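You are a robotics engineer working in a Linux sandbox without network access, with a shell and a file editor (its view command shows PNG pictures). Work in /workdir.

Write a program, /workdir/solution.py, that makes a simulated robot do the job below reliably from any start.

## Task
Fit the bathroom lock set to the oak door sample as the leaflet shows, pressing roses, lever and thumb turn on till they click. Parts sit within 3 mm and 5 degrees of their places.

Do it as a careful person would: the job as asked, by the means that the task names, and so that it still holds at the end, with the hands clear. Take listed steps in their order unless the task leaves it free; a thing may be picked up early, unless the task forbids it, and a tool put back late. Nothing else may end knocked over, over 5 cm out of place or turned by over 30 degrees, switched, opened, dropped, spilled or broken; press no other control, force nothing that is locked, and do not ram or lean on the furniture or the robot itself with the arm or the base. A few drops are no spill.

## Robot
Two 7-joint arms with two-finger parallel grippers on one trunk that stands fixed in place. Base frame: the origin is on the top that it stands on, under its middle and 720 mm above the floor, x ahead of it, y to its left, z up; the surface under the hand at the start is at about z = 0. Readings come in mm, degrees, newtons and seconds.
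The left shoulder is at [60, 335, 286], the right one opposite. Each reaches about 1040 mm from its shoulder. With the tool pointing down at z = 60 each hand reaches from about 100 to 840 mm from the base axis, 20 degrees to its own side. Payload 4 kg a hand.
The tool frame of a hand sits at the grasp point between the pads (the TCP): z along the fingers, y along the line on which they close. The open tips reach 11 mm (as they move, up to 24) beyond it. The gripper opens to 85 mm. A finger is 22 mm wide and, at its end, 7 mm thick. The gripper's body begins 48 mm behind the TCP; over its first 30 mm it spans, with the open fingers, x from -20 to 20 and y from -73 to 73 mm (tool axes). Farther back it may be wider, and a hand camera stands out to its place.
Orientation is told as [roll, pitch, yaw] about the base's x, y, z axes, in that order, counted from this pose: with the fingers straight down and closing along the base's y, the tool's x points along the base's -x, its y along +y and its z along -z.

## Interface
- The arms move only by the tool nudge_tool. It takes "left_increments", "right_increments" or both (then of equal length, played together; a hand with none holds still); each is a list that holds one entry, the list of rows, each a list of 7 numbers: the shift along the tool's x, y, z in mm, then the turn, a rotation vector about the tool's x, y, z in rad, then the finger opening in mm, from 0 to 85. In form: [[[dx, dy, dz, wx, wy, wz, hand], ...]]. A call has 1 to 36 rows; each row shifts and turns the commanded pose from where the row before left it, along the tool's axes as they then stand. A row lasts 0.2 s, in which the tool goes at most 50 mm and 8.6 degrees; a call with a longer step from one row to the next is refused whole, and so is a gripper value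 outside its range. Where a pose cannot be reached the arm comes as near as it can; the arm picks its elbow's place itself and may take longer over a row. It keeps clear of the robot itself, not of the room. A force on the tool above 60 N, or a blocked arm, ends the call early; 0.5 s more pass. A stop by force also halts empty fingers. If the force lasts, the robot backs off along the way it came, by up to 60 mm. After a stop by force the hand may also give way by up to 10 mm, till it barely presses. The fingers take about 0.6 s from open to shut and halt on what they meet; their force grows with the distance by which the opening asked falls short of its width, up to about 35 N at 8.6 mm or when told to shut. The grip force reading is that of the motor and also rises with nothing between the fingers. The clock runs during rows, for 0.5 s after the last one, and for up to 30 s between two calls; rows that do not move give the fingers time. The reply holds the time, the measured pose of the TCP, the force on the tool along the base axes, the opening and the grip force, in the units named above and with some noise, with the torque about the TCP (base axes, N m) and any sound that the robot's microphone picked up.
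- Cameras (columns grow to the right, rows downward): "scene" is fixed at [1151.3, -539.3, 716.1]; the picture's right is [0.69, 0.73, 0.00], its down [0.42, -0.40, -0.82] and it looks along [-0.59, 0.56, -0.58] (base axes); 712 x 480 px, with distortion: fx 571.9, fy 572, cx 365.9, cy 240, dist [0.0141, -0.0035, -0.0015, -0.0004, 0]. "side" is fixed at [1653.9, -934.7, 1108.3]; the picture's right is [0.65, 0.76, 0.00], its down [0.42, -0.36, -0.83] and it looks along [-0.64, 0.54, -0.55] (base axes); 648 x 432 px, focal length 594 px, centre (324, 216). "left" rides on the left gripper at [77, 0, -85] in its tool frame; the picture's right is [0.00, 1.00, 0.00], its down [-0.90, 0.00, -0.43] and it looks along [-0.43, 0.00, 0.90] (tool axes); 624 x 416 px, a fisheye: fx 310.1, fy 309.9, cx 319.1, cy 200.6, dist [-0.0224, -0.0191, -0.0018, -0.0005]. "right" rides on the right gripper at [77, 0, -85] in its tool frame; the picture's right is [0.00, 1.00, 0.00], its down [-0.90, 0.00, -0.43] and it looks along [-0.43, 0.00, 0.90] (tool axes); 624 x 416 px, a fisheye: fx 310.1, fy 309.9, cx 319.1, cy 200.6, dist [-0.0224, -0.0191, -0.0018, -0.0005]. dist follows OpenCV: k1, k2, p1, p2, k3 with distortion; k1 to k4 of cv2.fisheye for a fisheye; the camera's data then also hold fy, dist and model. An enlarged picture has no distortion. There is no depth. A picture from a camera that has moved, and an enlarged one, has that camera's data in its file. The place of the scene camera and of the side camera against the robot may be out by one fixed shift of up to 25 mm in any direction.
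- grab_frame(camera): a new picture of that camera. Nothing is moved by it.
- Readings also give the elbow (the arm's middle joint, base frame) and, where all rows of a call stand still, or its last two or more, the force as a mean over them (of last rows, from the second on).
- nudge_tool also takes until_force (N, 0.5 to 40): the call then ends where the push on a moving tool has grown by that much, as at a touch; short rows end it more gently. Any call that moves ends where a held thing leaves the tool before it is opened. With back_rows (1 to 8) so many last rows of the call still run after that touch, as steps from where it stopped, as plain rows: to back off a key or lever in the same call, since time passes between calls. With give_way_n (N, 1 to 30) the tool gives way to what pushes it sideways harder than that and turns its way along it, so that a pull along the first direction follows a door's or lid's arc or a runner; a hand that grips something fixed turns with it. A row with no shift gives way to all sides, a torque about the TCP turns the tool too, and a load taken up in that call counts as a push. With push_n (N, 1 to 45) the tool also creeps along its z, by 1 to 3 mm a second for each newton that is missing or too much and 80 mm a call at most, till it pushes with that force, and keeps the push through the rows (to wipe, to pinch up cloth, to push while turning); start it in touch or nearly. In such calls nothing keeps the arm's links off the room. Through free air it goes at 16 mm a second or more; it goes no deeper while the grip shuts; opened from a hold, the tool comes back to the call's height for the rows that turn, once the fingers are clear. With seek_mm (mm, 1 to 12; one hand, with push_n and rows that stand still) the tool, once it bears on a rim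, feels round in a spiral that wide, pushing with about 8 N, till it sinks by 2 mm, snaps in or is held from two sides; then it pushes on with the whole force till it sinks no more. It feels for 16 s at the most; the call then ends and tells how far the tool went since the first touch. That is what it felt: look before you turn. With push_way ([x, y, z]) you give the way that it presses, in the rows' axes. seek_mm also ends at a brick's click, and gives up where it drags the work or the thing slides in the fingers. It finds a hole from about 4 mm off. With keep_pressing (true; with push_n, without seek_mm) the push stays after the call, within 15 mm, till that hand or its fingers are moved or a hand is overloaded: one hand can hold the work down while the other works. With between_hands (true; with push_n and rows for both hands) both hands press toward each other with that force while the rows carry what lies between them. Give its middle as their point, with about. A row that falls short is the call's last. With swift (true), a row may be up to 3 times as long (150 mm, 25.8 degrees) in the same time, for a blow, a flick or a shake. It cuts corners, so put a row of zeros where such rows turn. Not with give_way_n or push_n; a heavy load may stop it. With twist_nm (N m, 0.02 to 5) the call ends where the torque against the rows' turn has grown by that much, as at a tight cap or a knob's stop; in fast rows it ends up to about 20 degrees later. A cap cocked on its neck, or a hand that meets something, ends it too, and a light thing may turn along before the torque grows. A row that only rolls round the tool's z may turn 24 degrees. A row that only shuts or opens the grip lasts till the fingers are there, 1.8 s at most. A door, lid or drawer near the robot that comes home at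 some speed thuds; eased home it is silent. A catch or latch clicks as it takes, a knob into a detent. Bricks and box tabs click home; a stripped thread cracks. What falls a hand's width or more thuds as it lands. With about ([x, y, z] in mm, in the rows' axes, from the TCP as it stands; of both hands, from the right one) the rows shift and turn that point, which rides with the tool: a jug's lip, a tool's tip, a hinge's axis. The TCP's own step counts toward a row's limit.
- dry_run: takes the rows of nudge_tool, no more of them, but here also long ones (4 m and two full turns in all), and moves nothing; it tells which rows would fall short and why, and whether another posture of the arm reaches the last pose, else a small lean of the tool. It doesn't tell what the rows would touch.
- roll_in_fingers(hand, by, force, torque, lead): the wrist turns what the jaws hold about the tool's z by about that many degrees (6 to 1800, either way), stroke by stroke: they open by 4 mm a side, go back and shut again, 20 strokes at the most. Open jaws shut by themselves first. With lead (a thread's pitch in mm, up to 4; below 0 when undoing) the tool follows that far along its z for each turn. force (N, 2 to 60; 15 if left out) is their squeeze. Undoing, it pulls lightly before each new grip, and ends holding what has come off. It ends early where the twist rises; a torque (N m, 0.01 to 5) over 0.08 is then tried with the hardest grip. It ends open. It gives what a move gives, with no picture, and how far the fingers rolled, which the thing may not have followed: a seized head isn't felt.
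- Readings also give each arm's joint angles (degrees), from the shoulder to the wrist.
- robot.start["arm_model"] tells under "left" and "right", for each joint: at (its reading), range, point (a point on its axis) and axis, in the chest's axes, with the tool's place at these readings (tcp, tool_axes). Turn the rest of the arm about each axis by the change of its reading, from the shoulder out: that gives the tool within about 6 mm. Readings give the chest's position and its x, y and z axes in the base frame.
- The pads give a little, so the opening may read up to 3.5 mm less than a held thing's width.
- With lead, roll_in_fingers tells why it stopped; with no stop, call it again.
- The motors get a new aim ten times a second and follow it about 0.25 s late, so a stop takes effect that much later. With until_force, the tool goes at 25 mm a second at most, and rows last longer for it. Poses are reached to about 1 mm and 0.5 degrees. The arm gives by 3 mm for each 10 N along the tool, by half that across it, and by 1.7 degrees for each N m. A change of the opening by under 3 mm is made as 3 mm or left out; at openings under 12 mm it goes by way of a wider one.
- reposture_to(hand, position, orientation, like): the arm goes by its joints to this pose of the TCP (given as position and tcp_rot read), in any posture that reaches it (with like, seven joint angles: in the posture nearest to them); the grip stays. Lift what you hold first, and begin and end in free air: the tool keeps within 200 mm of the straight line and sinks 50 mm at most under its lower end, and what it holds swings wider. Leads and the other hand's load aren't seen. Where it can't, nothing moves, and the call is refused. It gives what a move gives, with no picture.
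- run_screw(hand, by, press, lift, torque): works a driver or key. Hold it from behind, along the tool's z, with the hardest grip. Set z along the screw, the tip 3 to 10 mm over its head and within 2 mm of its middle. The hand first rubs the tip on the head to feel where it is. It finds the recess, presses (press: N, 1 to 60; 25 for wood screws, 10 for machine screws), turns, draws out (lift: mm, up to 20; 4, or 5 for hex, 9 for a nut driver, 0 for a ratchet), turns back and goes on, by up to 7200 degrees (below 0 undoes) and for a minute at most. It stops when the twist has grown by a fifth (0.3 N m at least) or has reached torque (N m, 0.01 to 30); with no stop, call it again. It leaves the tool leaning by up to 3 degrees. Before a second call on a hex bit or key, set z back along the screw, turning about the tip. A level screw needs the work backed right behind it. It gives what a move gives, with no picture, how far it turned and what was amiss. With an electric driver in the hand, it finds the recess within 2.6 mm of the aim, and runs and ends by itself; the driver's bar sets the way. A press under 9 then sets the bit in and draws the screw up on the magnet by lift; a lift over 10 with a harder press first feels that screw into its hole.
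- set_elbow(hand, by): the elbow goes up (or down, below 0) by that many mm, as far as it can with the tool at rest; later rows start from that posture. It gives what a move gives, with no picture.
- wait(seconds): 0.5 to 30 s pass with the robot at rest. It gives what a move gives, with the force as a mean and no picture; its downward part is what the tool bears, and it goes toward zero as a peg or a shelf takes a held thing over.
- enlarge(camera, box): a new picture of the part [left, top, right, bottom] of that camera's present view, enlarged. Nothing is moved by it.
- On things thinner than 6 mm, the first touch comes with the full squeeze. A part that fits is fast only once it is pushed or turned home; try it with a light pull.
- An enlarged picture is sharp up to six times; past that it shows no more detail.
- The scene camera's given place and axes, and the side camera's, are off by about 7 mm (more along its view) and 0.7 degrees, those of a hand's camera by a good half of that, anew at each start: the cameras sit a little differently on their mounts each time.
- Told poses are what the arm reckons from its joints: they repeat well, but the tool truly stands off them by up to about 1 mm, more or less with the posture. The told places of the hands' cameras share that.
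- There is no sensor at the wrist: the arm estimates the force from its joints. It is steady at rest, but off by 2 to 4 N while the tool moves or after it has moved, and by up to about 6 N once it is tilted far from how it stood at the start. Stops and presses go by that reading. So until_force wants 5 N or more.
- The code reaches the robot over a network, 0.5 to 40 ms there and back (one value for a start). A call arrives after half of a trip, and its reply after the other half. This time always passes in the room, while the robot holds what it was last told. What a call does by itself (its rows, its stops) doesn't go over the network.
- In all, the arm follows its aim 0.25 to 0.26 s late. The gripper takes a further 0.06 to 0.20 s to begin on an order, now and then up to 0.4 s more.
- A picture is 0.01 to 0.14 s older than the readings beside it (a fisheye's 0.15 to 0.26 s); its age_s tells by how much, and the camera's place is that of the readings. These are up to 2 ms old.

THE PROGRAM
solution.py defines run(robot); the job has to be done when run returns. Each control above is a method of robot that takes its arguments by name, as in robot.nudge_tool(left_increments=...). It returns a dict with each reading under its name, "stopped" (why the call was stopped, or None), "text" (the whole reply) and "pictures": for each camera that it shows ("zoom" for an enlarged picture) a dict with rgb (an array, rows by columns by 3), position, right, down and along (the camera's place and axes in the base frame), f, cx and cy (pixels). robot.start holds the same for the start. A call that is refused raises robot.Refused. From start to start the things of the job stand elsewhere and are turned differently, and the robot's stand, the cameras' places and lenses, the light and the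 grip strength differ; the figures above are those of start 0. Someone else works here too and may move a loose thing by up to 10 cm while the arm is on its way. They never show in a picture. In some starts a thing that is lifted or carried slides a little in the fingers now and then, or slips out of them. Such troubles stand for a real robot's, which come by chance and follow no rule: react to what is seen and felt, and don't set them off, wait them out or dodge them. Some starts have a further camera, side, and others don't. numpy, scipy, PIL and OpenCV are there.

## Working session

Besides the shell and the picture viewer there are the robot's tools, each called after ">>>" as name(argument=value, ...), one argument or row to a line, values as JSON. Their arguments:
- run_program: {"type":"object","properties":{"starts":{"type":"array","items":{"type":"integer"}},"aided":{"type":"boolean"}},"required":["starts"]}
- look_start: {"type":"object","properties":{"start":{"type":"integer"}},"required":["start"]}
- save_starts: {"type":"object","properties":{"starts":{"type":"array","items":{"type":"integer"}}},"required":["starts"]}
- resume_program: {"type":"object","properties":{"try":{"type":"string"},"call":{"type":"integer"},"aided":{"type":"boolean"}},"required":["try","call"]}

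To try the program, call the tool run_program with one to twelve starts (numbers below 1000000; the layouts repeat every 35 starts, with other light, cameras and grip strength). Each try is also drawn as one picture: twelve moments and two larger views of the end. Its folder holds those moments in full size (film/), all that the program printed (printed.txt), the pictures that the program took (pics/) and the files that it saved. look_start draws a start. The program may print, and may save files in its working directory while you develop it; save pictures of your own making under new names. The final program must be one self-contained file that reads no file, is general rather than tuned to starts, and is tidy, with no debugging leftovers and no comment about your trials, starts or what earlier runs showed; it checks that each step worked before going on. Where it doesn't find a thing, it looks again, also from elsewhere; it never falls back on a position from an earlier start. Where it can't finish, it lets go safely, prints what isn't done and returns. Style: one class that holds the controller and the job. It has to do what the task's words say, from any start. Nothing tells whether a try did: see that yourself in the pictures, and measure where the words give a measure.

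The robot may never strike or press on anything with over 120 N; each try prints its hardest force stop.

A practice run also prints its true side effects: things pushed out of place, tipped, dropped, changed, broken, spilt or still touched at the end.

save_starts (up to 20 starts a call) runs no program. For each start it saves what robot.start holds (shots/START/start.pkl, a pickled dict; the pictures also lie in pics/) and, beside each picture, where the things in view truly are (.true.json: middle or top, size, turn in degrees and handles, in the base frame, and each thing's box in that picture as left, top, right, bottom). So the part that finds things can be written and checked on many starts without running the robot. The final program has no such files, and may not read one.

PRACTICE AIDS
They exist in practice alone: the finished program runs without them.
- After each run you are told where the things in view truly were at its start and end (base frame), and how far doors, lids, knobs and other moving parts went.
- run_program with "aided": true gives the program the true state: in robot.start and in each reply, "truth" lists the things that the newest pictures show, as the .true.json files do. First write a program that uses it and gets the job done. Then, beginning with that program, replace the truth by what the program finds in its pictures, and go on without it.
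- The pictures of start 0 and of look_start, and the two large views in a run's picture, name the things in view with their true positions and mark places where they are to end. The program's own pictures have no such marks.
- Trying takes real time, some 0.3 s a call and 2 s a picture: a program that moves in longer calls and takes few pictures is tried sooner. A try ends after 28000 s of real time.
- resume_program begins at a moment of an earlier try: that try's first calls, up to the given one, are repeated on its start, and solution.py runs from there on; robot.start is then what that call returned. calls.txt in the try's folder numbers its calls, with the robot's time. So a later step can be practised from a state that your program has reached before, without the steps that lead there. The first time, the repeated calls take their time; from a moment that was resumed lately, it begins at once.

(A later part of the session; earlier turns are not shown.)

```bash
cd /workdir; grep -v 'feel\|slide_in\|REFUSED' runs/030_start23/log.txt | cut -c1-200 | tail -150
```

```text
  30 c17  calibrate right v1-4 0.62
  61 c32  calibrate left v5-8 0.63
  94 c55  survey  v10-16 thick s[-325.   65.   46.] thin sp[-325.   -0.   42.] bolt[-219.  160.    9.] first r[  10. -157.    8.] second [404. -69.   8.] latch[-73. 227.  10.] lever[308. 167.  25.] th
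  94 c55 get_bearings  v0-16 door [480.5  49.6   0.1] 0.1 scene True leaflet True
 120 c61  locate latch v17-18 sc0.62  err [ 0.   0.2 -0.4] tilt 3/4 yaw 0
 120 c61  plan_pick latch  left cost 0.7 lean 3 w20 open 38 fits True
 134 c68   grip left latch  gap 20.1
 136 c69  pick latch v19-19 m0.54
 150 c78    check_load left  sup 206/398 198/338 change [ 0.1 -0.6 -0.7 -0.   0.9 -0. ] gap 20.1 err [ 0.4 -0.4  0.4] tilt 1/1 yaw 0
 158 c83    check_load left  sup 134/398 178/309 change [ 0.2  0.1  0.1 -0.  -0.1 -0. ] gap 20.1 err [ 0.7 -0.6 -0.1] tilt 0/0 yaw 0
 164 c84   align left latch v20-23 
 169 c87  insert left v20-23 
 193 c98  push latch  left -0.2
 193 c98 fit_part latch v17-23 
 200 c104  locate bolt v24-25 sc0.92  err [0.5 0.6 0.7] tilt 4/4 yaw -0
 200 c104  plan_pick bolt  right cost 1.6 lean 14 w20 open 38 fits True
 219 c112   grip right bolt  gap 20.1
 221 c113  pick bolt v26-26 m0.58
 243 c122    check_load right  sup 40/371 227/399 change [ 0.5 -1.2 -0.5  0.1  4.5 -0.1] gap 20.1 err [ 1.6 -0.4 -0.3] tilt 5/5 yaw 0
 251 c127    check_load right  sup 49/373 228/396 change [ 0.1  0.2 -0.   0.  -0.  -0.2] gap 20.1 err [ 0.9 -0.2 -0.1] tilt 0/0 yaw 0
 257 c128   align right bolt v27-30 
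 262 c131  insert right v27-30 
 282 c141  push bolt  left -0.4
 282 c141 fit_part bolt v24-30 
 293 c148  locate thick spindle v31-32 sc0.00  err [ 0.3  0.1 -0.1] tilt 0/0 yaw 0
 293 c148  plan_pick thick spindle  right cost 0.5 lean 0 w8 open 26 fits True
 308 c156   grip right thick spindle  gap 7.9
 309 c157  pick thick spindle v33-33 m0.46
 321 c165    check_load right  sup 122/226 107/250 change [-1.2 -0.6 -1.2 -0.2 -2.  -0. ] gap 7.9 err [ 0.9 -0.7  0.3] tilt 2/1 yaw -90
 328 c170    check_load right  sup 117/226 113/249 change [ 0.4  0.1  0.1 -0.   0.4 -0. ] gap 7.9 err [ 1.  -0.1  0. ] tilt 1/1 yaw -90
 333 c171   align right thick spindle v34-37 
 339 c174  insert right v34-37 
 359 c184  push latch  left -0.4
 371 c191  push thick spindle  left -0.4
 371 c191 fit_part thick spindle v31-37 
 382 c198  locate thin spindle v38-39 sc0.00  err [ 0.6 -0.2  0.1] tilt 0/0 yaw -0
 382 c198  plan_pick thin spindle  left cost 0.4 lean 0 w6 open 24 fits True
 391 c205   grip left thin spindle  gap 5.9
 393 c206  pick thin spindle v40-40 m0.47
 404 c213    check_load left  sup 94/228 92/219 change [-0.4 -0.1  0.5  0.  -0.5  0. ] gap 5.9 err [ 0.4 -0.1  0.7] tilt 1/1 yaw -90
 410 c218    check_load left  sup 101/228 95/218 change [ 0.2  0.1  0.2  0.  -0.2  0. ] gap 5.9 err [ 0.5 -0.  -0. ] tilt 1/0 yaw -90
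 414 c219   align left thin spindle v41-44 
 420 c222  insert left v41-44 
 441 c232  push bolt  left -0.2
 453 c239  push thin spindle  left -0.4
 453 c239 fit_part thin spindle v38-44 
 460 c245  locate first rose v45-46 sc0.96  err [-0.3 -1.3 -0.5] tilt 0/0 yaw -49
 460 c245  plan_pick first rose  right cost 0.3 lean 0 w52 open 70 fits True
 473 c252   grip right first rose  gap 50.8
 475 c253  pick first rose v47-47 m0.66
 485 c259   check_load right  sup 153/331 44/212 change [-0.8  0.5 -0.6 -0.  -1.  -0. ] gap 50.8 err [ 0.3 -0.6  0.3] tilt 69/68 yaw -19
 485 c259  find_lugs right v48-49 err [ 0.3 -0.6  0.3] tilt 69/68 yaw -1
 494 c261     > LOST reposture_to thud the first rose has slipped out of the fingers
 494 c261  !! insert right the first rose has slipped out of the fingers
 530 c283  survey  v50-56 first r[ 76. -84.   9.] second [404. -69.   8.] lever[300. 161.  25.] thumb t[ 14. -28.   7.] ERR 2 1 7 4
 553 c289  locate first rose v57-58 sc0.94  err [-0.  -1.1 -0. ] tilt 21/21 yaw 3
 553 c289  plan_pick first rose  right cost 0.5 lean 21 w52 open 70 fits True
 568 c297   grip right first rose  gap 52.1
 570 c298  pick first rose v59-59 m0.59
 580 c305   check_load right  sup 192/338 74/212 change [ 0.   0.1 -0.2 -0.5 -1.7 -0. ] gap 51.5 err [-0.4 -0.6 -0.1] tilt 68/68 yaw 2
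 580 c305  find_lugs right v60-61 err [-0.4 -0.6 -0.1] tilt 68/68 yaw -0
 606 c314    check_load right  sup 209/335 135/258 change [-0.5  0.3  0.3 -0.  -0.  -0. ] gap 51.5 err [ 0.4 -0.9 -0.7] tilt 0/0 yaw 0
 613 c319    check_load right  sup 197/335 156/259 change [-0.1  0.1  0.2 -0.1  0.1 -0. ] gap 51.5 err [ 0.7 -0.4 -0.6] tilt 0/0 yaw 0
 618 c320   align right first rose v62-65 
 618 c320   spindle_top thick spindle  [-0.4 -0.1 79.9]
 641 c326    seek right   went [ 0.9  3.2 -1.2] F [ 9. -5.  8.]
 645 c330  !! insert right it stops 7 mm short
 661 c338   check_load right  sup 165/304 39/204 change [ -0.8   0.1  -1.6   0.4 -10.7   0. ] gap 50.5 err [ 0.4 -0.6 -0.1] tilt 39/41 yaw 5
 661 c338  find_lugs right v66-67 err [ 0.4 -0.6 -0.1] tilt 39/41 yaw -2
 681 c347    check_load right  sup 161/308 90/225 change [ 0.  -0.3  0.7  0.2 -0.9  0. ] gap 50.5 err [ 0.6 -0.4 -0.4] tilt 1/2 yaw 0
 689 c352    check_load right  sup 145/305 94/213 change [-0.2  0.   0.   0.4 -0.   0.1] gap 50.5 err [ 1.   0.1 -0.4] tilt 1/2 yaw 0
 694 c353   align right first rose v68-71 
 694 c353   spindle_top thick spindle  [ 0.6  1.4 80.1]
 705 c361  insert right v68-71 
 728 c370      > nudge_tool snap | 19 (right hand): the force on the tool changed by as much as was asked
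 730 c372  push first rose  left 0.3
 730 c372 fit_part first rose v45-71 
 738 c378  locate second rose v72-73 sc0.97  err [-0.5 -1.  -0.5] tilt 0/0 yaw 32
 738 c378  plan_pick second rose  right cost 2.3 lean 33 w52 open 70 fits False
 774 c387   !! grip right second rose the fingers did not get it
 776 c388  !! pick second rose the fingers did not get it
 791 c395  !! locate second rose it is no longer where it was
 826 c417  survey  v77-83 second [491. -83.   8.] lever[302. 162.  22.] thumb t[ 15. -30.  11.] ERR 2 5 2
 857 c423  locate second rose v84-85 sc0.99  err [ 0.1 -1.3  0.4] tilt 21/21 yaw -7
 857 c423  plan_pick second rose  right cost 3.8 lean 49 w52 open 70 fits False
 871 c430   grip right second rose  gap 51.2
 873 c431  pick second rose v86-86 m0.76
 879 c433     > LOST reposture_to thud the second rose has slipped out of the fingers
 879 c433  !! find_lugs right the second rose has slipped out of the fingers
 883 c434    > reposture_to thud, thud, thud, thud | None
 964 c475  survey  v87-99 second [284. 149.  30.] thumb t[ 15. -28.   9.] lever[325. 162.   6.] ERR 344 1 26
 973 c481  !! locate second rose it is no longer where it was
1012 c503  survey  v102-108 second [314. 172.  34.] lever[306. 162.  16.] thumb t[ 14. -28.   8.] ERR 378 9 2
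1034 c509  !! locate second rose it is no longer where it was
1145 c559  survey  v111-125 lever[307. 167.  24.] thumb t[ 14. -29.   9.] ERR 1 1
1160 c566   in_seat second rose  shown 0.03
1160 c566  examine second rose v126-127 False
1223 c600  survey  v128-138 thumb t[ 16. -30.   9.] second [288. 163.  28.] lever[321. 162.  10.] ERR 1 352 20
1233 c606  !! locate second rose it is no longer where it was
1305 c640  survey  v141-151 second [301. 146.  32.] thumb t[ 16. -29.  10.] lever[307. 167.  23.] ERR 359 1 2
1318 c647  !! locate second rose it is no longer where it was
1382 c681  survey  v154-164 lever[304. 163.  26.] thumb t[ 16. -29.   9.] ERR 4 1
1394 c687   in_seat second rose  shown 0.03
1394 c687  examine second rose v165-166 False
1428 c709  survey  v167-173 second [341. 150.  24.] lever[281. 157.  69.] thumb t[ 16. -30.   9.] ERR 399 52 2
1448 c716  !! locate second rose it is no longer where it was
1546 c765  survey  v176-190 lever[300. 157.  20.] thumb t[ 16. -29.  12.] ERR 11 2
1554 c771   in_seat second rose  shown 0.02
1554 c771  examine second rose v191-192 False
1620 c805  survey  v193-203 second [323. 149.  24.] thumb t[ 16. -29.  10.] lever[311. 175.   8.] ERR 382 1 19
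1633 c812  !! locate second rose it is no longer where it was
1639 c813 !! fit_part second rose The second rose could not be fitted.
1639 c813 END cpu 445
```

```bash
cd /workdir; cat src/80_job.py
```

```text
    # ------------------------------------------------------------ fitting a held part

    def align(self, hand, name):
        """Brings the part before its seat, by what both hands' cameras see of it and of the door. Gives the last views."""
        model, load, seat = shape_of(name), self.loads[hand], self.door @ SEATS[name]
        hover, mouth = seat @ pose(-(model.depth + HOVER) * model.way), moved(seat, model.nose - model.depth * model.way)
        self.move(hand, shift(z=15) @ hover @ inv(load.pose), step=25)
        path = [s for m in (hover, seat) for s in placed(m @ inv(load.pose), fingers(spread_for(load.width, 6)) + PALM)]
        self.face(OTHER[hand], (mouth + moved(hover, model.middle)) / 2, (250, 300), (45, 57, 68), along=self.tool(hand)[:3, 1],
                  keep_clear=path, targets=np.r_[moved(hover, thinned(model.points, 40)), [mouth]])
        for _ in range(5):
            middle = (mouth + 2 * moved(self.load_pose(hand), model.middle)) / 3
            views = [self.anchored(self.photo(h, middle, 100), mouth) for h in (hand, OTHER[hand])]
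            self.check_load(hand, views)
            if self.lugs_unknown(hand) or not suits_fitting(name, inv(load.pose), load.width):
                raise Setback('it has shifted in the fingers')
            off, turned = apart(self.load_pose(hand), hover)
            self.move(hand, hover @ inv(load.pose), step=25)
            if off < 3 and turned < 2.5:
                return views
        raise Setback('it does not stay in line with its seat')

    def spindle_top(self, name, views, screens):
        """Where the top of a seated spindle is; it has some play."""
        model, seat = shape_of(name), self.door @ SEATS[name]
        screens = screens + self.furniture() + self.things(name)
        spindle, match = fit_pose(model, views, seat, (0.5, 0.5, 0.3, 1.5, 1.5, 3), (2.5, 1.2, 0.7), screens)
        return moved(spindle if match > 0.2 else seat, model.length * Z)

    def short_of(self, hand, goal, way):
        return (goal - self.tool(hand))[:3, 3] @ way

    def past(self, hand, goal, way, beyond):
        """The commanded pose carried on along the way, until it is that far beyond the goal."""
        return pose(((goal - self.aims[hand])[:3, 3] @ way + beyond) * way) @ self.aims[hand]

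    def seek(self, hand, way):
        """Lets the tool feel its way in from a rim."""
        self.call('nudge_tool', **{hand + '_increments': [[[0.0] * 6 + [float(self.openings[hand])]] * 3]},
                  push_n=9, seek_mm=4, push_way=(way @ self.tool(hand)[:3, :3]).tolist())
        self.aims[hand] = self.tool(hand)

    def slide_in(self, hand, goal, way, play):
        """Moves along the way to the goal, feeling past rims. Tells how far it stays short."""
        left = np.inf
        for _ in range(3):
            self.probe(hand, self.past(hand, goal, way, play / 2), 1.5 * play)
            before, left = left, self.short_of(hand, goal, way)
            if left < play or left > before - 1.5 or self.click():
                break
            self.seek(hand, way)
        return self.short_of(hand, goal, way)

    def press(self, hand, goal, way, forces):
        """Presses toward the goal ever harder, until there is a click. The arm stops late, so more
        than the greatest stopping force is reached by going a little faster."""
        for force in forces:
            if not self.click():
                self.feel(hand, self.past(hand, goal, way, 0.5 * force + 6), min(force, 40), 1.5 + 0.15 * max(force - 40, 0))

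    def insert(self, hand, q, symmetry):
        """Puts a held part into its seat as far as the fingers can take it, and lets go."""
        load = self.loads[hand]
        name, model, seat = load.name, shape_of(load.name), self.door @ SEATS[load.name]
        load.pose = load.pose @ symmetry
        way, hover = self.door[:3, :3] @ model.way, seat @ pose(-(model.depth + HOVER) * model.way)
        self.rest(OTHER[hand])
        self.travel(hand, q, shift(z=STANDOFF) @ hover @ inv(load.pose))
        try:
            views = self.align(hand, name)
            grip = inv(load.pose)
            self.sounds.clear()
            self.home.discard(THROUGH.get(name))
            if name in CLICKING:
                top = self.spindle_top(CLICKING[name], views, placed(self.load_pose(hand), model.solids))
                threaded = pose(top - 5 * Z, seat[:3, :3]) @ grip
                self.move(hand, shift(z=9) @ threaded, step=25)
                if self.slide_in(hand, threaded, way, 1.5) > 2.5:
                    raise Setback('it does not go over its spindle')
                self.feel(hand, pose(((threaded - seat @ grip)[:3, 3] @ way + 1.5) * way) @ seat @ grip, TOUCH)
            released = seat @ pose(-self.let_go_at(name, grip, load.width) * model.way)
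            goal = released @ grip
            left = self.slide_in(hand, goal, way, 3.0 if name in CLICKING else 1.5)
            if left > 3.5 and not self.click():
                raise Setback(f'it stops {left:.0f} mm short')
        except Setback:
            load.lugs_gap = 0
            self.withdraw(hand, min(self.short_of(hand, hover @ inv(load.pose), way), 0) * way)
            self.withdraw(hand, STANDOFF * Z)
            raise
        if name in CLICKING:
            self.press(hand, goal, way, (14, 26))
        self.let_go(hand)
        self.parts[name] = pose(-left * way) @ released
        if name in CLICKING and self.click():
            self.arrived(name)
        self.withdraw(hand, STANDOFF * Z)

    # ------------------------------------------------------------ pushing a part home with the fingertips

    def offset(self, name):
        """How far the part is short of its seat, how far beside the way there, and how far turned."""
        model, found = shape_of(name), []
        for symmetry in model.symmetries:
            off = untwist(inv(self.door @ SEATS[name]) @ self.parts[name] @ symmetry)
            off[5] *= not name.endswith('rose')
            short = -off[:3] @ model.way
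            found.append((short, norm(off[:3] + short * model.way), norm(off[3:])))
        return min(found, key=lambda entry: entry[2])

    def at_seat(self, name):
        short, beside, turned = self.offset(name)
        return -8 < short < shape_of(name).depth and beside < 8 and turned < 20

    def started(self, name):
        """Whether the part is so far in that a push takes it home."""
        short, beside, turned = self.offset(name)
        return -8 < short < (48 if name in TUBES else 20 if name in THROUGH else 7) and beside < 5 and turned < 12

    def arrived(self, name):
        self.parts[name] = self.door @ SEATS[name]
        self.home.add(name)

    def push(self, name):
        """Pushes a part until it clicks or, if it has no catch, until it is felt to be in its place."""
        model, seat = shape_of(name), self.door @ SEATS[name]
        way, (gap, tips, forces) = self.door[:3, :3] @ model.way, model.pushed
        ends = np.array([seat @ frame(tips, -Z, k * X) @ shift(z=-tip_reach(max(gap, 2))) for k in (1, -1)])
        befores = pose(-(max(self.offset(name)[0], 0) + RUN_UP) * way) @ ends
        aboves = shift(z=STANDOFF) @ befores
        blocked = np.where(hand_gap(befores, gap, self.furniture() + self.things(name)) > 1, 0, np.inf)
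        plans = [(cost + blocked[k] + apart(self.tool(hand), aboves[k])[0] / 200, hand, k, q) for hand in HANDS if not self.loads[hand]
                 for k, (q, cost) in enumerate(zip(*self.ways_in(hand, aboves, befores, ends)))]
        cost, hand, k, q = min(plans, key=rating)
        if not np.isfinite(cost):
            raise Setback(f'no hand can get behind the {name}')
        self.rest(OTHER[hand])
        self.travel(hand, q, aboves[k])
        self.jaws(hand, gap)
        try:
            if self.probe(hand, befores[k]) > 2:
                raise Setback(f'the fingers met something before the {name}')
            if self.probe(hand, pose(7 * way) @ ends[k], 9):
                self.press(hand, ends[k], way, forces)
            left = self.short_of(hand, ends[k], way)
        finally:
            self.withdraw(hand, -8 * way)
            self.withdraw(hand, STANDOFF * Z)
        self.parts[name] = pose(-left * way) @ seat
        if not (self.click() if name in CLICKING else abs(left) < 2):
            raise Setback(f'the {name} does not go home')
        self.arrived(name)

    # ------------------------------------------------------------ the job

    def take(self, name):
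        """Picks the part up, or first makes room for that."""
        if not self.at_seat(name):
            self.locate(name)
        plan = self.plan_pick(name)
        if plan:
            return self.pick(name, plan)
        point = moved(self.parts[name], shape_of(name).middle)
        others = {n: distance(placed(m, shape_of(n).solids), point) for n, m in self.parts.items() if n not in (name, *self.fitted)}
        if min(others.values(), default=np.inf) > 90:
            raise Setback('the fingers cannot get at it')
        self.clear_away(min(others, key=others.get))

    def hunt(self, name):
        """Looks for a part all over the worktop, then in its seat, then in its rack."""
        self.survey()
        if name in self.parts or self.examine(name):
            return
        if name not in SPINDLE_RACK:
            raise Setback('it is nowhere to be seen')
        self.parts[name] = self.door @ SPINDLE_RACK[name]

    def in_the_way(self, name):
        """A loose part that lies where this one has to pass, if there is one."""
        model, seat, grasp = shape_of(name), self.door @ SEATS[name], fitting_grasps(name)[0]
        points = np.r_[model.points, moved(grasp.pose, hand_skin(grasp.width + 12))]
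        swept = np.concatenate([moved(seat @ pose(-short * model.way), points) for short in np.arange(0, model.depth + HOVER + 5, 12)])
        return next((n for n, m in self.parts.items() if n not in (name, *self.fitted)
                     and clearance(placed(m, shape_of(n).solids), swept, 10).min() < 2.5), None)

    def clear_away(self, name):
        self.locate(name)
        plan = self.plan_pick(name, to_fit=False)
        if plan is None:
            raise Setback(f'the {name} is in the way')
        self.pick(name, plan)
        self.put_down(plan.hand)

    def bring(self, hand):
        """Takes a held part one step on: to its seat if the grip suits, or else into a better grip."""
        load = self.loads[hand]
        model = shape_of(load.name)
        if not self.holds(hand, load.width):
            raise Setback('it has slipped in the fingers')
        grips = np.array([inv(load.pose @ symmetry) for symmetry in model.symmetries])
        suits = np.array([suits_fitting(load.name, grip, load.width) for grip in grips])
        if suits.any() and self.lugs_unknown(hand):
            return self.find_lugs(hand)
        if suits.any():
            q, cost = self.seatings(hand, load.name, grips, load.width)
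            cost = np.where(suits, cost + 0.5 * (np.arange(len(cost)) > 0), np.inf)
            if np.isfinite(cost.min()):
                return self.insert(hand, q[cost.argmin()], model.symmetries[cost.argmin()])
        options = takeovers(load.name, grips[0], load.width)[:8]
        if options:
            later = self.seatings(OTHER[hand], load.name, np.array([g.pose for _, _, g in options]), options[0][2].width)[1]
            options = [(cost + more, s, g) for (cost, s, g), more in zip(options, later) if np.isfinite(more)]
        if options:
            return self.hand_over(hand, options)
        self.put_down(hand)

    def advance(self, name):
        """Does the next thing that the part needs."""
        holder = next((hand for hand in HANDS if self.loads[hand]), None)
        if disturbed := next((n for n in self.fitted if n not in self.home), None):
            self.push(disturbed)
        elif holder:
            (self.bring if self.loads[holder].name == name else self.put_down)(holder)
        elif blocker := self.in_the_way(name):
            self.clear_away(blocker)
        elif name not in self.parts:
            self.hunt(name)
        elif self.started(name) and self.pushes < 3:
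            self.pushes += 1
            self.push(name)
        else:
            self.take(name)

    def recover(self, name):
        """After a setback: takes empty hands out of the way, lays down a part that is badly held, looks at the seat."""
        for hand in sorted(HANDS, key=lambda h: bool(self.loads[h])):
            with suppress(Setback):
                if load := self.loads[hand]:
                    load.setbacks += 1
                    if load.setbacks > 2 or not self.holds(hand, load.width):
                        self.put_down(hand)
                else:
                    self.rest(hand)
        if not any(self.loads.values()) and name in self.parts and name not in self.home and self.at_seat(name):
            with suppress(Setback):
                self.examine(name)

    def fit_part(self, name):
        self.sounds.clear()
        self.pushes = setbacks = 0
        for _ in range(40):
            try:
                self.advance(name)
            except Setback as setback:
                print(f'{name}: {setback}')
                self.recover(name)
                setbacks += 1
            if self.home >= {name, *self.fitted}:
                return self.fitted.append(name)
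            if setbacks == 12:
                break
        raise Setback(f'The {name} could not be fitted.')

    def work(self):
        try:
            self.get_bearings()
            for name in SEATS:
                self.fit_part(name)
        except Setback as setback:
            print(setback)
        for hand in HANDS:
            try:
                if self.loads[hand]:
                    self.put_down(hand)
                if self.door is not None:
                    self.rest(hand)
            except Setback as setback:
                print(setback)
        undone = [name for name in SEATS if name not in self.fitted]
        print('Not fitted: ' + ', '.join(undone) if undone else 'The lock set is fitted.')


def run(robot):
    LockFitter(robot).work()
```

```bash
cd /workdir; cat src/70_handle.py
```

```text
    # ------------------------------------------------------------ choosing how to hold a part

    def resting(self, hand):
        return self.arm_solids(hand, self.rest_posture(hand))

    def ways_in(self, hand, *stages):
        """Posture and cost for tool poses from which the arm can go straight on through the later stages."""
        other = self.resting(OTHER[hand])
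        first, cost = self.postures(hand, stages[0], other)
        q = first
        for start, goal in zip(stages, stages[1:]):
            q, good = follow(self.chains[hand], q, start, goal)
            cost = np.where(good & (self.arm_room(hand, q, other) > 10), cost, np.inf)
        return first, cost + 0.5 * strain(self.chains[hand], q)

    def seatings(self, hand, name, grips, width):
        """For each grip: the posture above the seat from which the part can be fitted, and its cost."""
        model, seat = shape_of(name), self.door @ SEATS[name]
        shorts = np.array([self.let_go_at(name, grip, width) for grip in grips])
        ends = np.array([seat @ pose(-max(short, 4) * model.way) @ grip for grip, short in zip(grips, shorts)])
        hovers = seat @ pose(-(model.depth + HOVER) * model.way) @ grips
        obstacles = self.furniture() + self.things(name)
        room = np.min([hand_gap(tools, gap, obstacles) for tools, gap in (
            (ends, width), (ends, width + RELEASE), ((ends + hovers) / 2, width), (hovers, width))], 0)
        q, cost = self.ways_in(hand, shift(z=STANDOFF) @ hovers, hovers, ends)
        return q, np.where((room > 1) & (shorts < 42), cost + ramp(room, 4, 1), np.inf)

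    @staticmethod
    def let_go_at(name, grip, width):
        """How far short of its seat a part is when the fingers have to let it go."""
        if name not in TUBES:
            return 0.0
        points = moved(grip, hand_skin(round(width)))
        return points[points[:, 2] < DOOR_TOP - MORTISE_Z + 5, 1].max(initial=0) + 4

    def pick_options(self, name, options, margin=1.2):
        """Of the pairs of symmetry and grasp, the cheapest ones with which a hand can lift the part."""
        part, obstacles = self.parts[name], self.furniture() + self.things(name)
        options = sorted(options, key=lambda option: option[1].cost)
        tools = np.reshape([part @ symmetry @ g.pose for symmetry, g in options], (-1, 4, 4))
        tips = np.array([[(x, k * (g.width / 2 + 9), tip_reach(g.width)) for x in (-11, 11) for k in (1, -1)] for _, g in options])
        possible = (tools[:, 2, 2] < -0.5) & (carried(tools, tips.reshape(-1, 4, 3))[..., 2].min(1) > margin - 0.4)
        plans, rooms = [], {}
        for hand in HANDS:
            wrists = moved_by_each(tools, -310 * Z) - self.chains[hand].points[1]
            free = []
            for k in np.flatnonzero(possible & (norm(wrists, axis=1) < 728)):
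                grasp = options[k][1]
                if k not in rooms:
                    rooms[k] = (grasp.fits or pads_only(name, grasp)) and approach_room(tools[k], grasp.width, obstacles, margin)
                free += [k] * bool(rooms[k])
                if len(free) == 150:
                    break
            if free:
                q, cost = self.ways_in(hand, tools[free] @ shift(z=-LOOK_FROM), tools[free], shift(z=LIFT) @ tools[free])
                for k, posture, effort in zip(free, q, cost):
                    (symmetry, grasp), (opening, room) = options[k], rooms[k]
                    effort += grasp.cost + 2 * ramp(room, 8, 1) + 2 * ramp(opening - grasp.width, 16, 8) + 3 * (1 + tools[k, 2, 2])
                    plans.append(SimpleNamespace(hand=hand, q=posture, tool=tools[k], symmetry=symmetry, grasp=grasp,
                                                 opening=opening, cost=effort))
        return sorted((plan for plan in plans if np.isfinite(plan.cost)), key=lambda plan: plan.cost)

    def plan_pick(self, name, to_fit=True):
        """How the part is best picked up: in a grasp that fits it, else in one that the other hand
        can take it from, else in any grasp that lets it be laid down in the open."""
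        fitting = fitting_grasps(name)
        seat_costs = {hand: dict(zip(map(id, fitting), self.seatings(hand, name, np.array([g.pose for g in fitting]), fitting[0].width)[1]))
                      for hand in HANDS}
        direct = self.pick_options(name, product(shape_of(name).symmetries, fitting))
        best = min(((p.cost + to_fit * min(seat_costs[p.hand][id(p.grasp)], RELAY), p) for p in direct),
                   key=rating, default=(np.inf, None))
        if best[0] < HANDOVER + 1:
            return best[1]
        for count, margin in ((1200, 1.2), (4000, 1.05), (4000, 0.2)):
            rough = self.pick_options(name, [(np.eye(4), g) for g in rough_grasps(name, self.parts[name], self.random, count)], margin)
            if direct or rough:
                break
        for plan in sorted(direct + rough, key=lambda p: p.cost):
            total = plan.cost + to_fit * RELAY
            if to_fit and plan.cost + HANDOVER < best[0]:
                total = min([total] + [plan.cost + HANDOVER + cost + seat_costs[OTHER[plan.hand]][id(g)]
                                       for cost, _, g in takeovers(name, plan.grasp.pose, plan.grasp.width)])
            best = min(best, (total, plan), key=rating)
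        return best[1]

    def meet(self, hand, relatives, costs, retreat=False):
        """Brings the hand into the open so that the other can take one of the poses relative to it,
        and the other hand to there or, for a handover, to LOOK_FROM before it. Tells which pose."""
        other, count = OTHER[hand], 200
        picks = self.random.integers(len(relatives), size=count)
        tools = []
        for relative in relatives[picks]:
            across = Z - relative[:3, 2] + relative[:3, 3] / 300
            midway = frame(relative[:3, 3] / 2, Z + relative[:3, 2] + 0.1 * unit(np.cross(across, X + 0.1 * Y)), across)
            place = self.random.uniform((330, -170, 220), (540, 130, 340))
            swivel = twist(np.r_[0, 0, 0, self.random.normal(0, (12, 14, 28))])
            tools.append(frame(place, -Z, -Y if hand == 'left' else Y) @ swivel @ inv(midway))
        tools = np.array(tools)
        partners = tools @ relatives[picks]
        back = shift(z=-LOOK_FROM * retreat)
        q, cost = self.ways_in(hand, tools, tools @ back)
        others_q, others_cost = self.ways_in(other, partners @ back, partners)
        room = np.minimum(self.hand_room(hand, tools, []), self.hand_room(other, partners @ back, []))
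        cost = np.where(room > 30, cost + others_cost + np.array(costs)[picks], np.inf)
        for k in np.argsort(cost)[:30]:
            if np.isfinite(cost[k]) and self.arm_room(other, others_q[k:k + 1], self.arm_solids(hand, q[k]))[0] > 30:
                self.rest(other)
                self.travel(hand, q[k], tools[k])
                self.travel(other, others_q[k], partners[k] @ back)
                return picks[k]
        raise Setback('the hands find no place to meet')

    # ------------------------------------------------------------ holding

    def load_pose(self, hand):
        return self.tool(hand) @ self.loads[hand].pose

    def holds(self, hand, width):
        return max(width - 5, 2) < self.gap(hand) < width + 3.5

    def grip(self, hand, name, part, grasp):
        """Shuts the fingers on a part that is in the given pose."""
        self.jaws(hand, 0)
        if not self.holds(hand, grasp.width):
            self.jaws(hand, spread_for(max(self.gap(hand), grasp.width), 5))
            raise Setback('the fingers did not get it')
        self.pushes = 0
        self.loads[hand] = SimpleNamespace(name=name, pose=clamped(inv(self.tool(hand)) @ part, grasp), width=grasp.width,
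                                           lean=self.tool(hand), flat=grasp.fits or name in (*TUBES, *THROUGH), lugs_gap=0, setbacks=0)

    def let_go(self, hand, opening=None):
        load = self.loads[hand]
        self.parts[load.name], self.loads[hand] = self.load_pose(hand), None
        self.jaws(hand, opening or load.width + RELEASE)

    def withdraw(self, hand, way):
        """Goes back into free air from wherever the hand has got to."""
        goal = pose(way) @ self.tool(hand)
        reply = self.rows(hand, [goal], 20)
        self.aims[hand] = self.tool(hand)
        if reply['stopped']:
            raise Setback(f"the {hand} hand was stopped: {reply['stopped']}")

    def check_load(self, hand, views):
        """Sees from two sides how the part lies in the fingers now; it may have slid or swung between the pads."""
        load, model = self.loads[hand], shape_of(self.loads[hand].name)
        if not self.holds(hand, load.width):
            raise Setback('it has slipped in the fingers')
        pads, screens = self.tool(hand) @ shift(z=tip_reach(load.width) - 6), self.fixed_solids()
        before, rocking = self.load_pose(hand), 0.1 if load.flat else 2.0

        def slipped(part, six):
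            return pads @ twist(six) @ inv(pads) @ part

        def merit(part, seen, tolerance):
            slip = untwist(inv(pads) @ part @ inv(before) @ pads)
            return evidence(model, seen, part, screens, tolerance) - norm(slip * (1.5, 3, 1.2, 1, 0.8, 1))

        def fitted_from(start):
            x, _ = fit(model, views, lambda x, v: inv(v.camera) @ slipped(start, x), (3, 0.7, 3, rocking, 4, rocking), (3, 1.5, 0.7), screens)
            part, seen = slipped(start, x), shifted(views, x[6:])
            return merit(part, seen, 0.45), part, seen

        guesses = [slipped(before, six) for six in self.random.laplace(0, (3, 0, 4, 0, 7, 0), (180, 6))]
        best = max(map(fitted_from, [before] + sorted(guesses, key=lambda m: -merit(m, views, 1.6))[:6]), key=rating)
        for six in self.random.normal(0, (1.5, 0, 2, 0, 2.5, 0), (7, 6)):
            best = max(best, fitted_from(slipped(best[1], six)), key=rating)
        score, part, seen = best
        if min(support(model, [view], part, screens).sum() for view in seen) < 8 or score < 5:
            raise Setback('it does not show in the fingers')
        load.pose = inv(self.tool(hand)) @ part

    def two_views(self, hand):
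        """The held part as the cameras of both hands see it."""
        model = shape_of(self.loads[hand].name)
        views = [self.photo(h, moved(self.load_pose(hand), model.middle), model.radius + 20) for h in (hand, OTHER[hand])]
        views[1].slack = 1.5
        return views

    def pick(self, name, plan):
        hand, model = plan.hand, shape_of(name)
        self.rest(OTHER[hand])
        self.travel(hand, plan.q, plan.tool @ shift(z=-LOOK_FROM))
        view = self.read(self.photo(hand, moved(self.parts[name], model.middle), model.radius + 25))
        part, match = fit_pose(model, [view], self.parts[name], (1.2, 1.2, 1.2, 1.5, 1.5, 1.5), (3, 1.5, 0.8), self.furniture())
        if match < 0.13:
            raise Setback('it is not where it was')
        tool = pose((part - self.parts[name])[:3] @ np.r_[model.middle, 1] * (1, 1, 0.5)) @ plan.tool
        self.jaws(hand, plan.opening)
        try:
            self.move(hand, tool @ shift(z=-35))
            left = self.probe(hand, tool)
            if left > 3.5:
                raise Setback('the fingers met something on the way to it')
            if left:
                self.withdraw(hand, 1.3 * Z)
            self.grip(hand, name, part @ plan.symmetry, plan.grasp)
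        except Setback:
            self.withdraw(hand, -LOOK_FROM * tool[:3, 2])
            raise
        self.move(hand, *(shift(z=z) @ self.aims[hand] for z in (4, 12, LIFT)), step=20)

    def hand_over(self, giver, options):
        taker, load = OTHER[giver], self.loads[giver]
        model = shape_of(load.name)
        self.jaws(taker, spread_for(options[0][2].width, 12))
        choice = self.meet(giver, np.array([load.pose @ s @ g.pose for _, s, g in options]), [o[0] for o in options], True)
        _, symmetry, grasp = options[choice]
        views = self.two_views(giver)
        self.check_load(giver, views)
        views[0].slack, views[1].slack = 1.5, 0.2
        part = fit_pose(model, views, self.load_pose(giver), (1.5, 1.5, 1.5, 0.5, 0.5, 0.5), (2, 1, 0.6))[0]
        tool = part @ symmetry @ grasp.pose
        self.jaws(taker, spread_for(grasp.width, 6))
        try:
            self.move(taker, tool @ shift(z=-LOOK_FROM + 20), tool @ shift(z=-40))
            if self.probe(taker, tool) > 3:
                raise Setback('the second hand met something')
            self.grip(taker, load.name, part @ symmetry, grasp)
        except Setback:
            self.withdraw(taker, -LOOK_FROM * tool[:3, 2])
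            raise
        self.let_go(giver, load.width + 14)
        self.loads[taker].lean = DOWN
        self.withdraw(giver, -LOOK_FROM * self.tool(giver)[:3, 2])

    def find_lugs(self, hand):
        """Shows a rose's underside to the other hand's camera, to see how its lugs are turned."""
        other, load = OTHER[hand], self.loads[hand]
        to_tool = inv(self.mounts[other] @ self.fixes[other] @ turn(X, 8))
        centre = load.pose[:3, 3]
        sights = [unit(k * X - 0.8 * load.pose[:3, 2]) for k in (1, -1)]
        relatives = [frame(centre + 215 * s, -s, Y) @ turn(Z, a) @ to_tool for s in sights for a in range(0, 360, 45)]
        self.meet(hand, np.array(relatives), np.zeros(len(relatives)))
        views = self.two_views(hand)
        self.check_load(hand, views)
        view = views[1]
        part = fit_pose(ROSE, [view], self.load_pose(hand), (2, 2, 2, 1, 1, 0.01))[0]
        rough, dark = onto_lugs([view], part)
        view.slack = 0.1
        lugs, match = max((fit_pose(ROSE.lugs, [view], rough @ turn(Z, a), (1, 1, 1, 0.3, 0.3, 4), (2, 1.2, 0.7, 0.5))
                           for a in range(-12, 13, 4)), key=itemgetter(1))
        if dark < LUG_DARKNESS or match < 0.2:
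            raise Setback('its lugs do not show')
        load.pose, load.lugs_gap = load.pose @ turn(Z, heading_of(inv(part) @ lugs)), self.gap(hand)

    def lugs_unknown(self, hand):
        """Whether the load is a rose whose lugs have not been seen since it last shifted between the pads."""
        return self.loads[hand].name.endswith('rose') and abs(self.gap(hand) - self.loads[hand].lugs_gap) > 0.25

    def put_down(self, hand):
        """Lays what the hand holds on a free part of the table."""
        load, model = self.loads[hand], shape_of(self.loads[hand].name)
        spots = moved(self.door, ground((-450, 500), (-300, 250), 0, 40).reshape(-1, 3))
        obstacles = self.furniture() + self.things() + self.columns()
        room = distance(obstacles + placed(self.door, [APRON]), spots + 10 * Z) - model.radius
        spots = spots[np.argsort(norm(spots - (400, 0, 0), axis=1) - 10 * np.minimum(room, 55))[:12]]
        tools = []
        for spot, heading in product(spots, range(0, 360, 45)):
            tool = turn(Z, heading) @ pose(axes=load.lean[:3, :3])
            lowest = min(moved(tool @ load.pose, model.points)[:, 2].min(), moved(tool, hand_skin(round(load.width)))[:, 2].min())
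            tools.append(pose(spot - moved(tool @ load.pose, model.middle) * (1, 1, 0) - lowest * Z) @ tool)
        tools = np.array(tools)
        q, cost = self.ways_in(hand, shift(z=LIFT) @ tools, tools)
        cost[hand_gap(tools, load.width + RELEASE, obstacles) < 8] = np.inf
        best = cost.argmin()
        if not np.isfinite(cost[best]):
            raise Setback('there is no place to lay it down')
        self.rest(OTHER[hand])
        self.travel(hand, q[best], shift(z=LIFT) @ tools[best])
        self.move(hand, shift(z=25) @ tools[best])
        self.probe(hand, shift(z=-3) @ tools[best], 5)
        self.let_go(hand)
        self.withdraw(hand, LIFT * Z)
```

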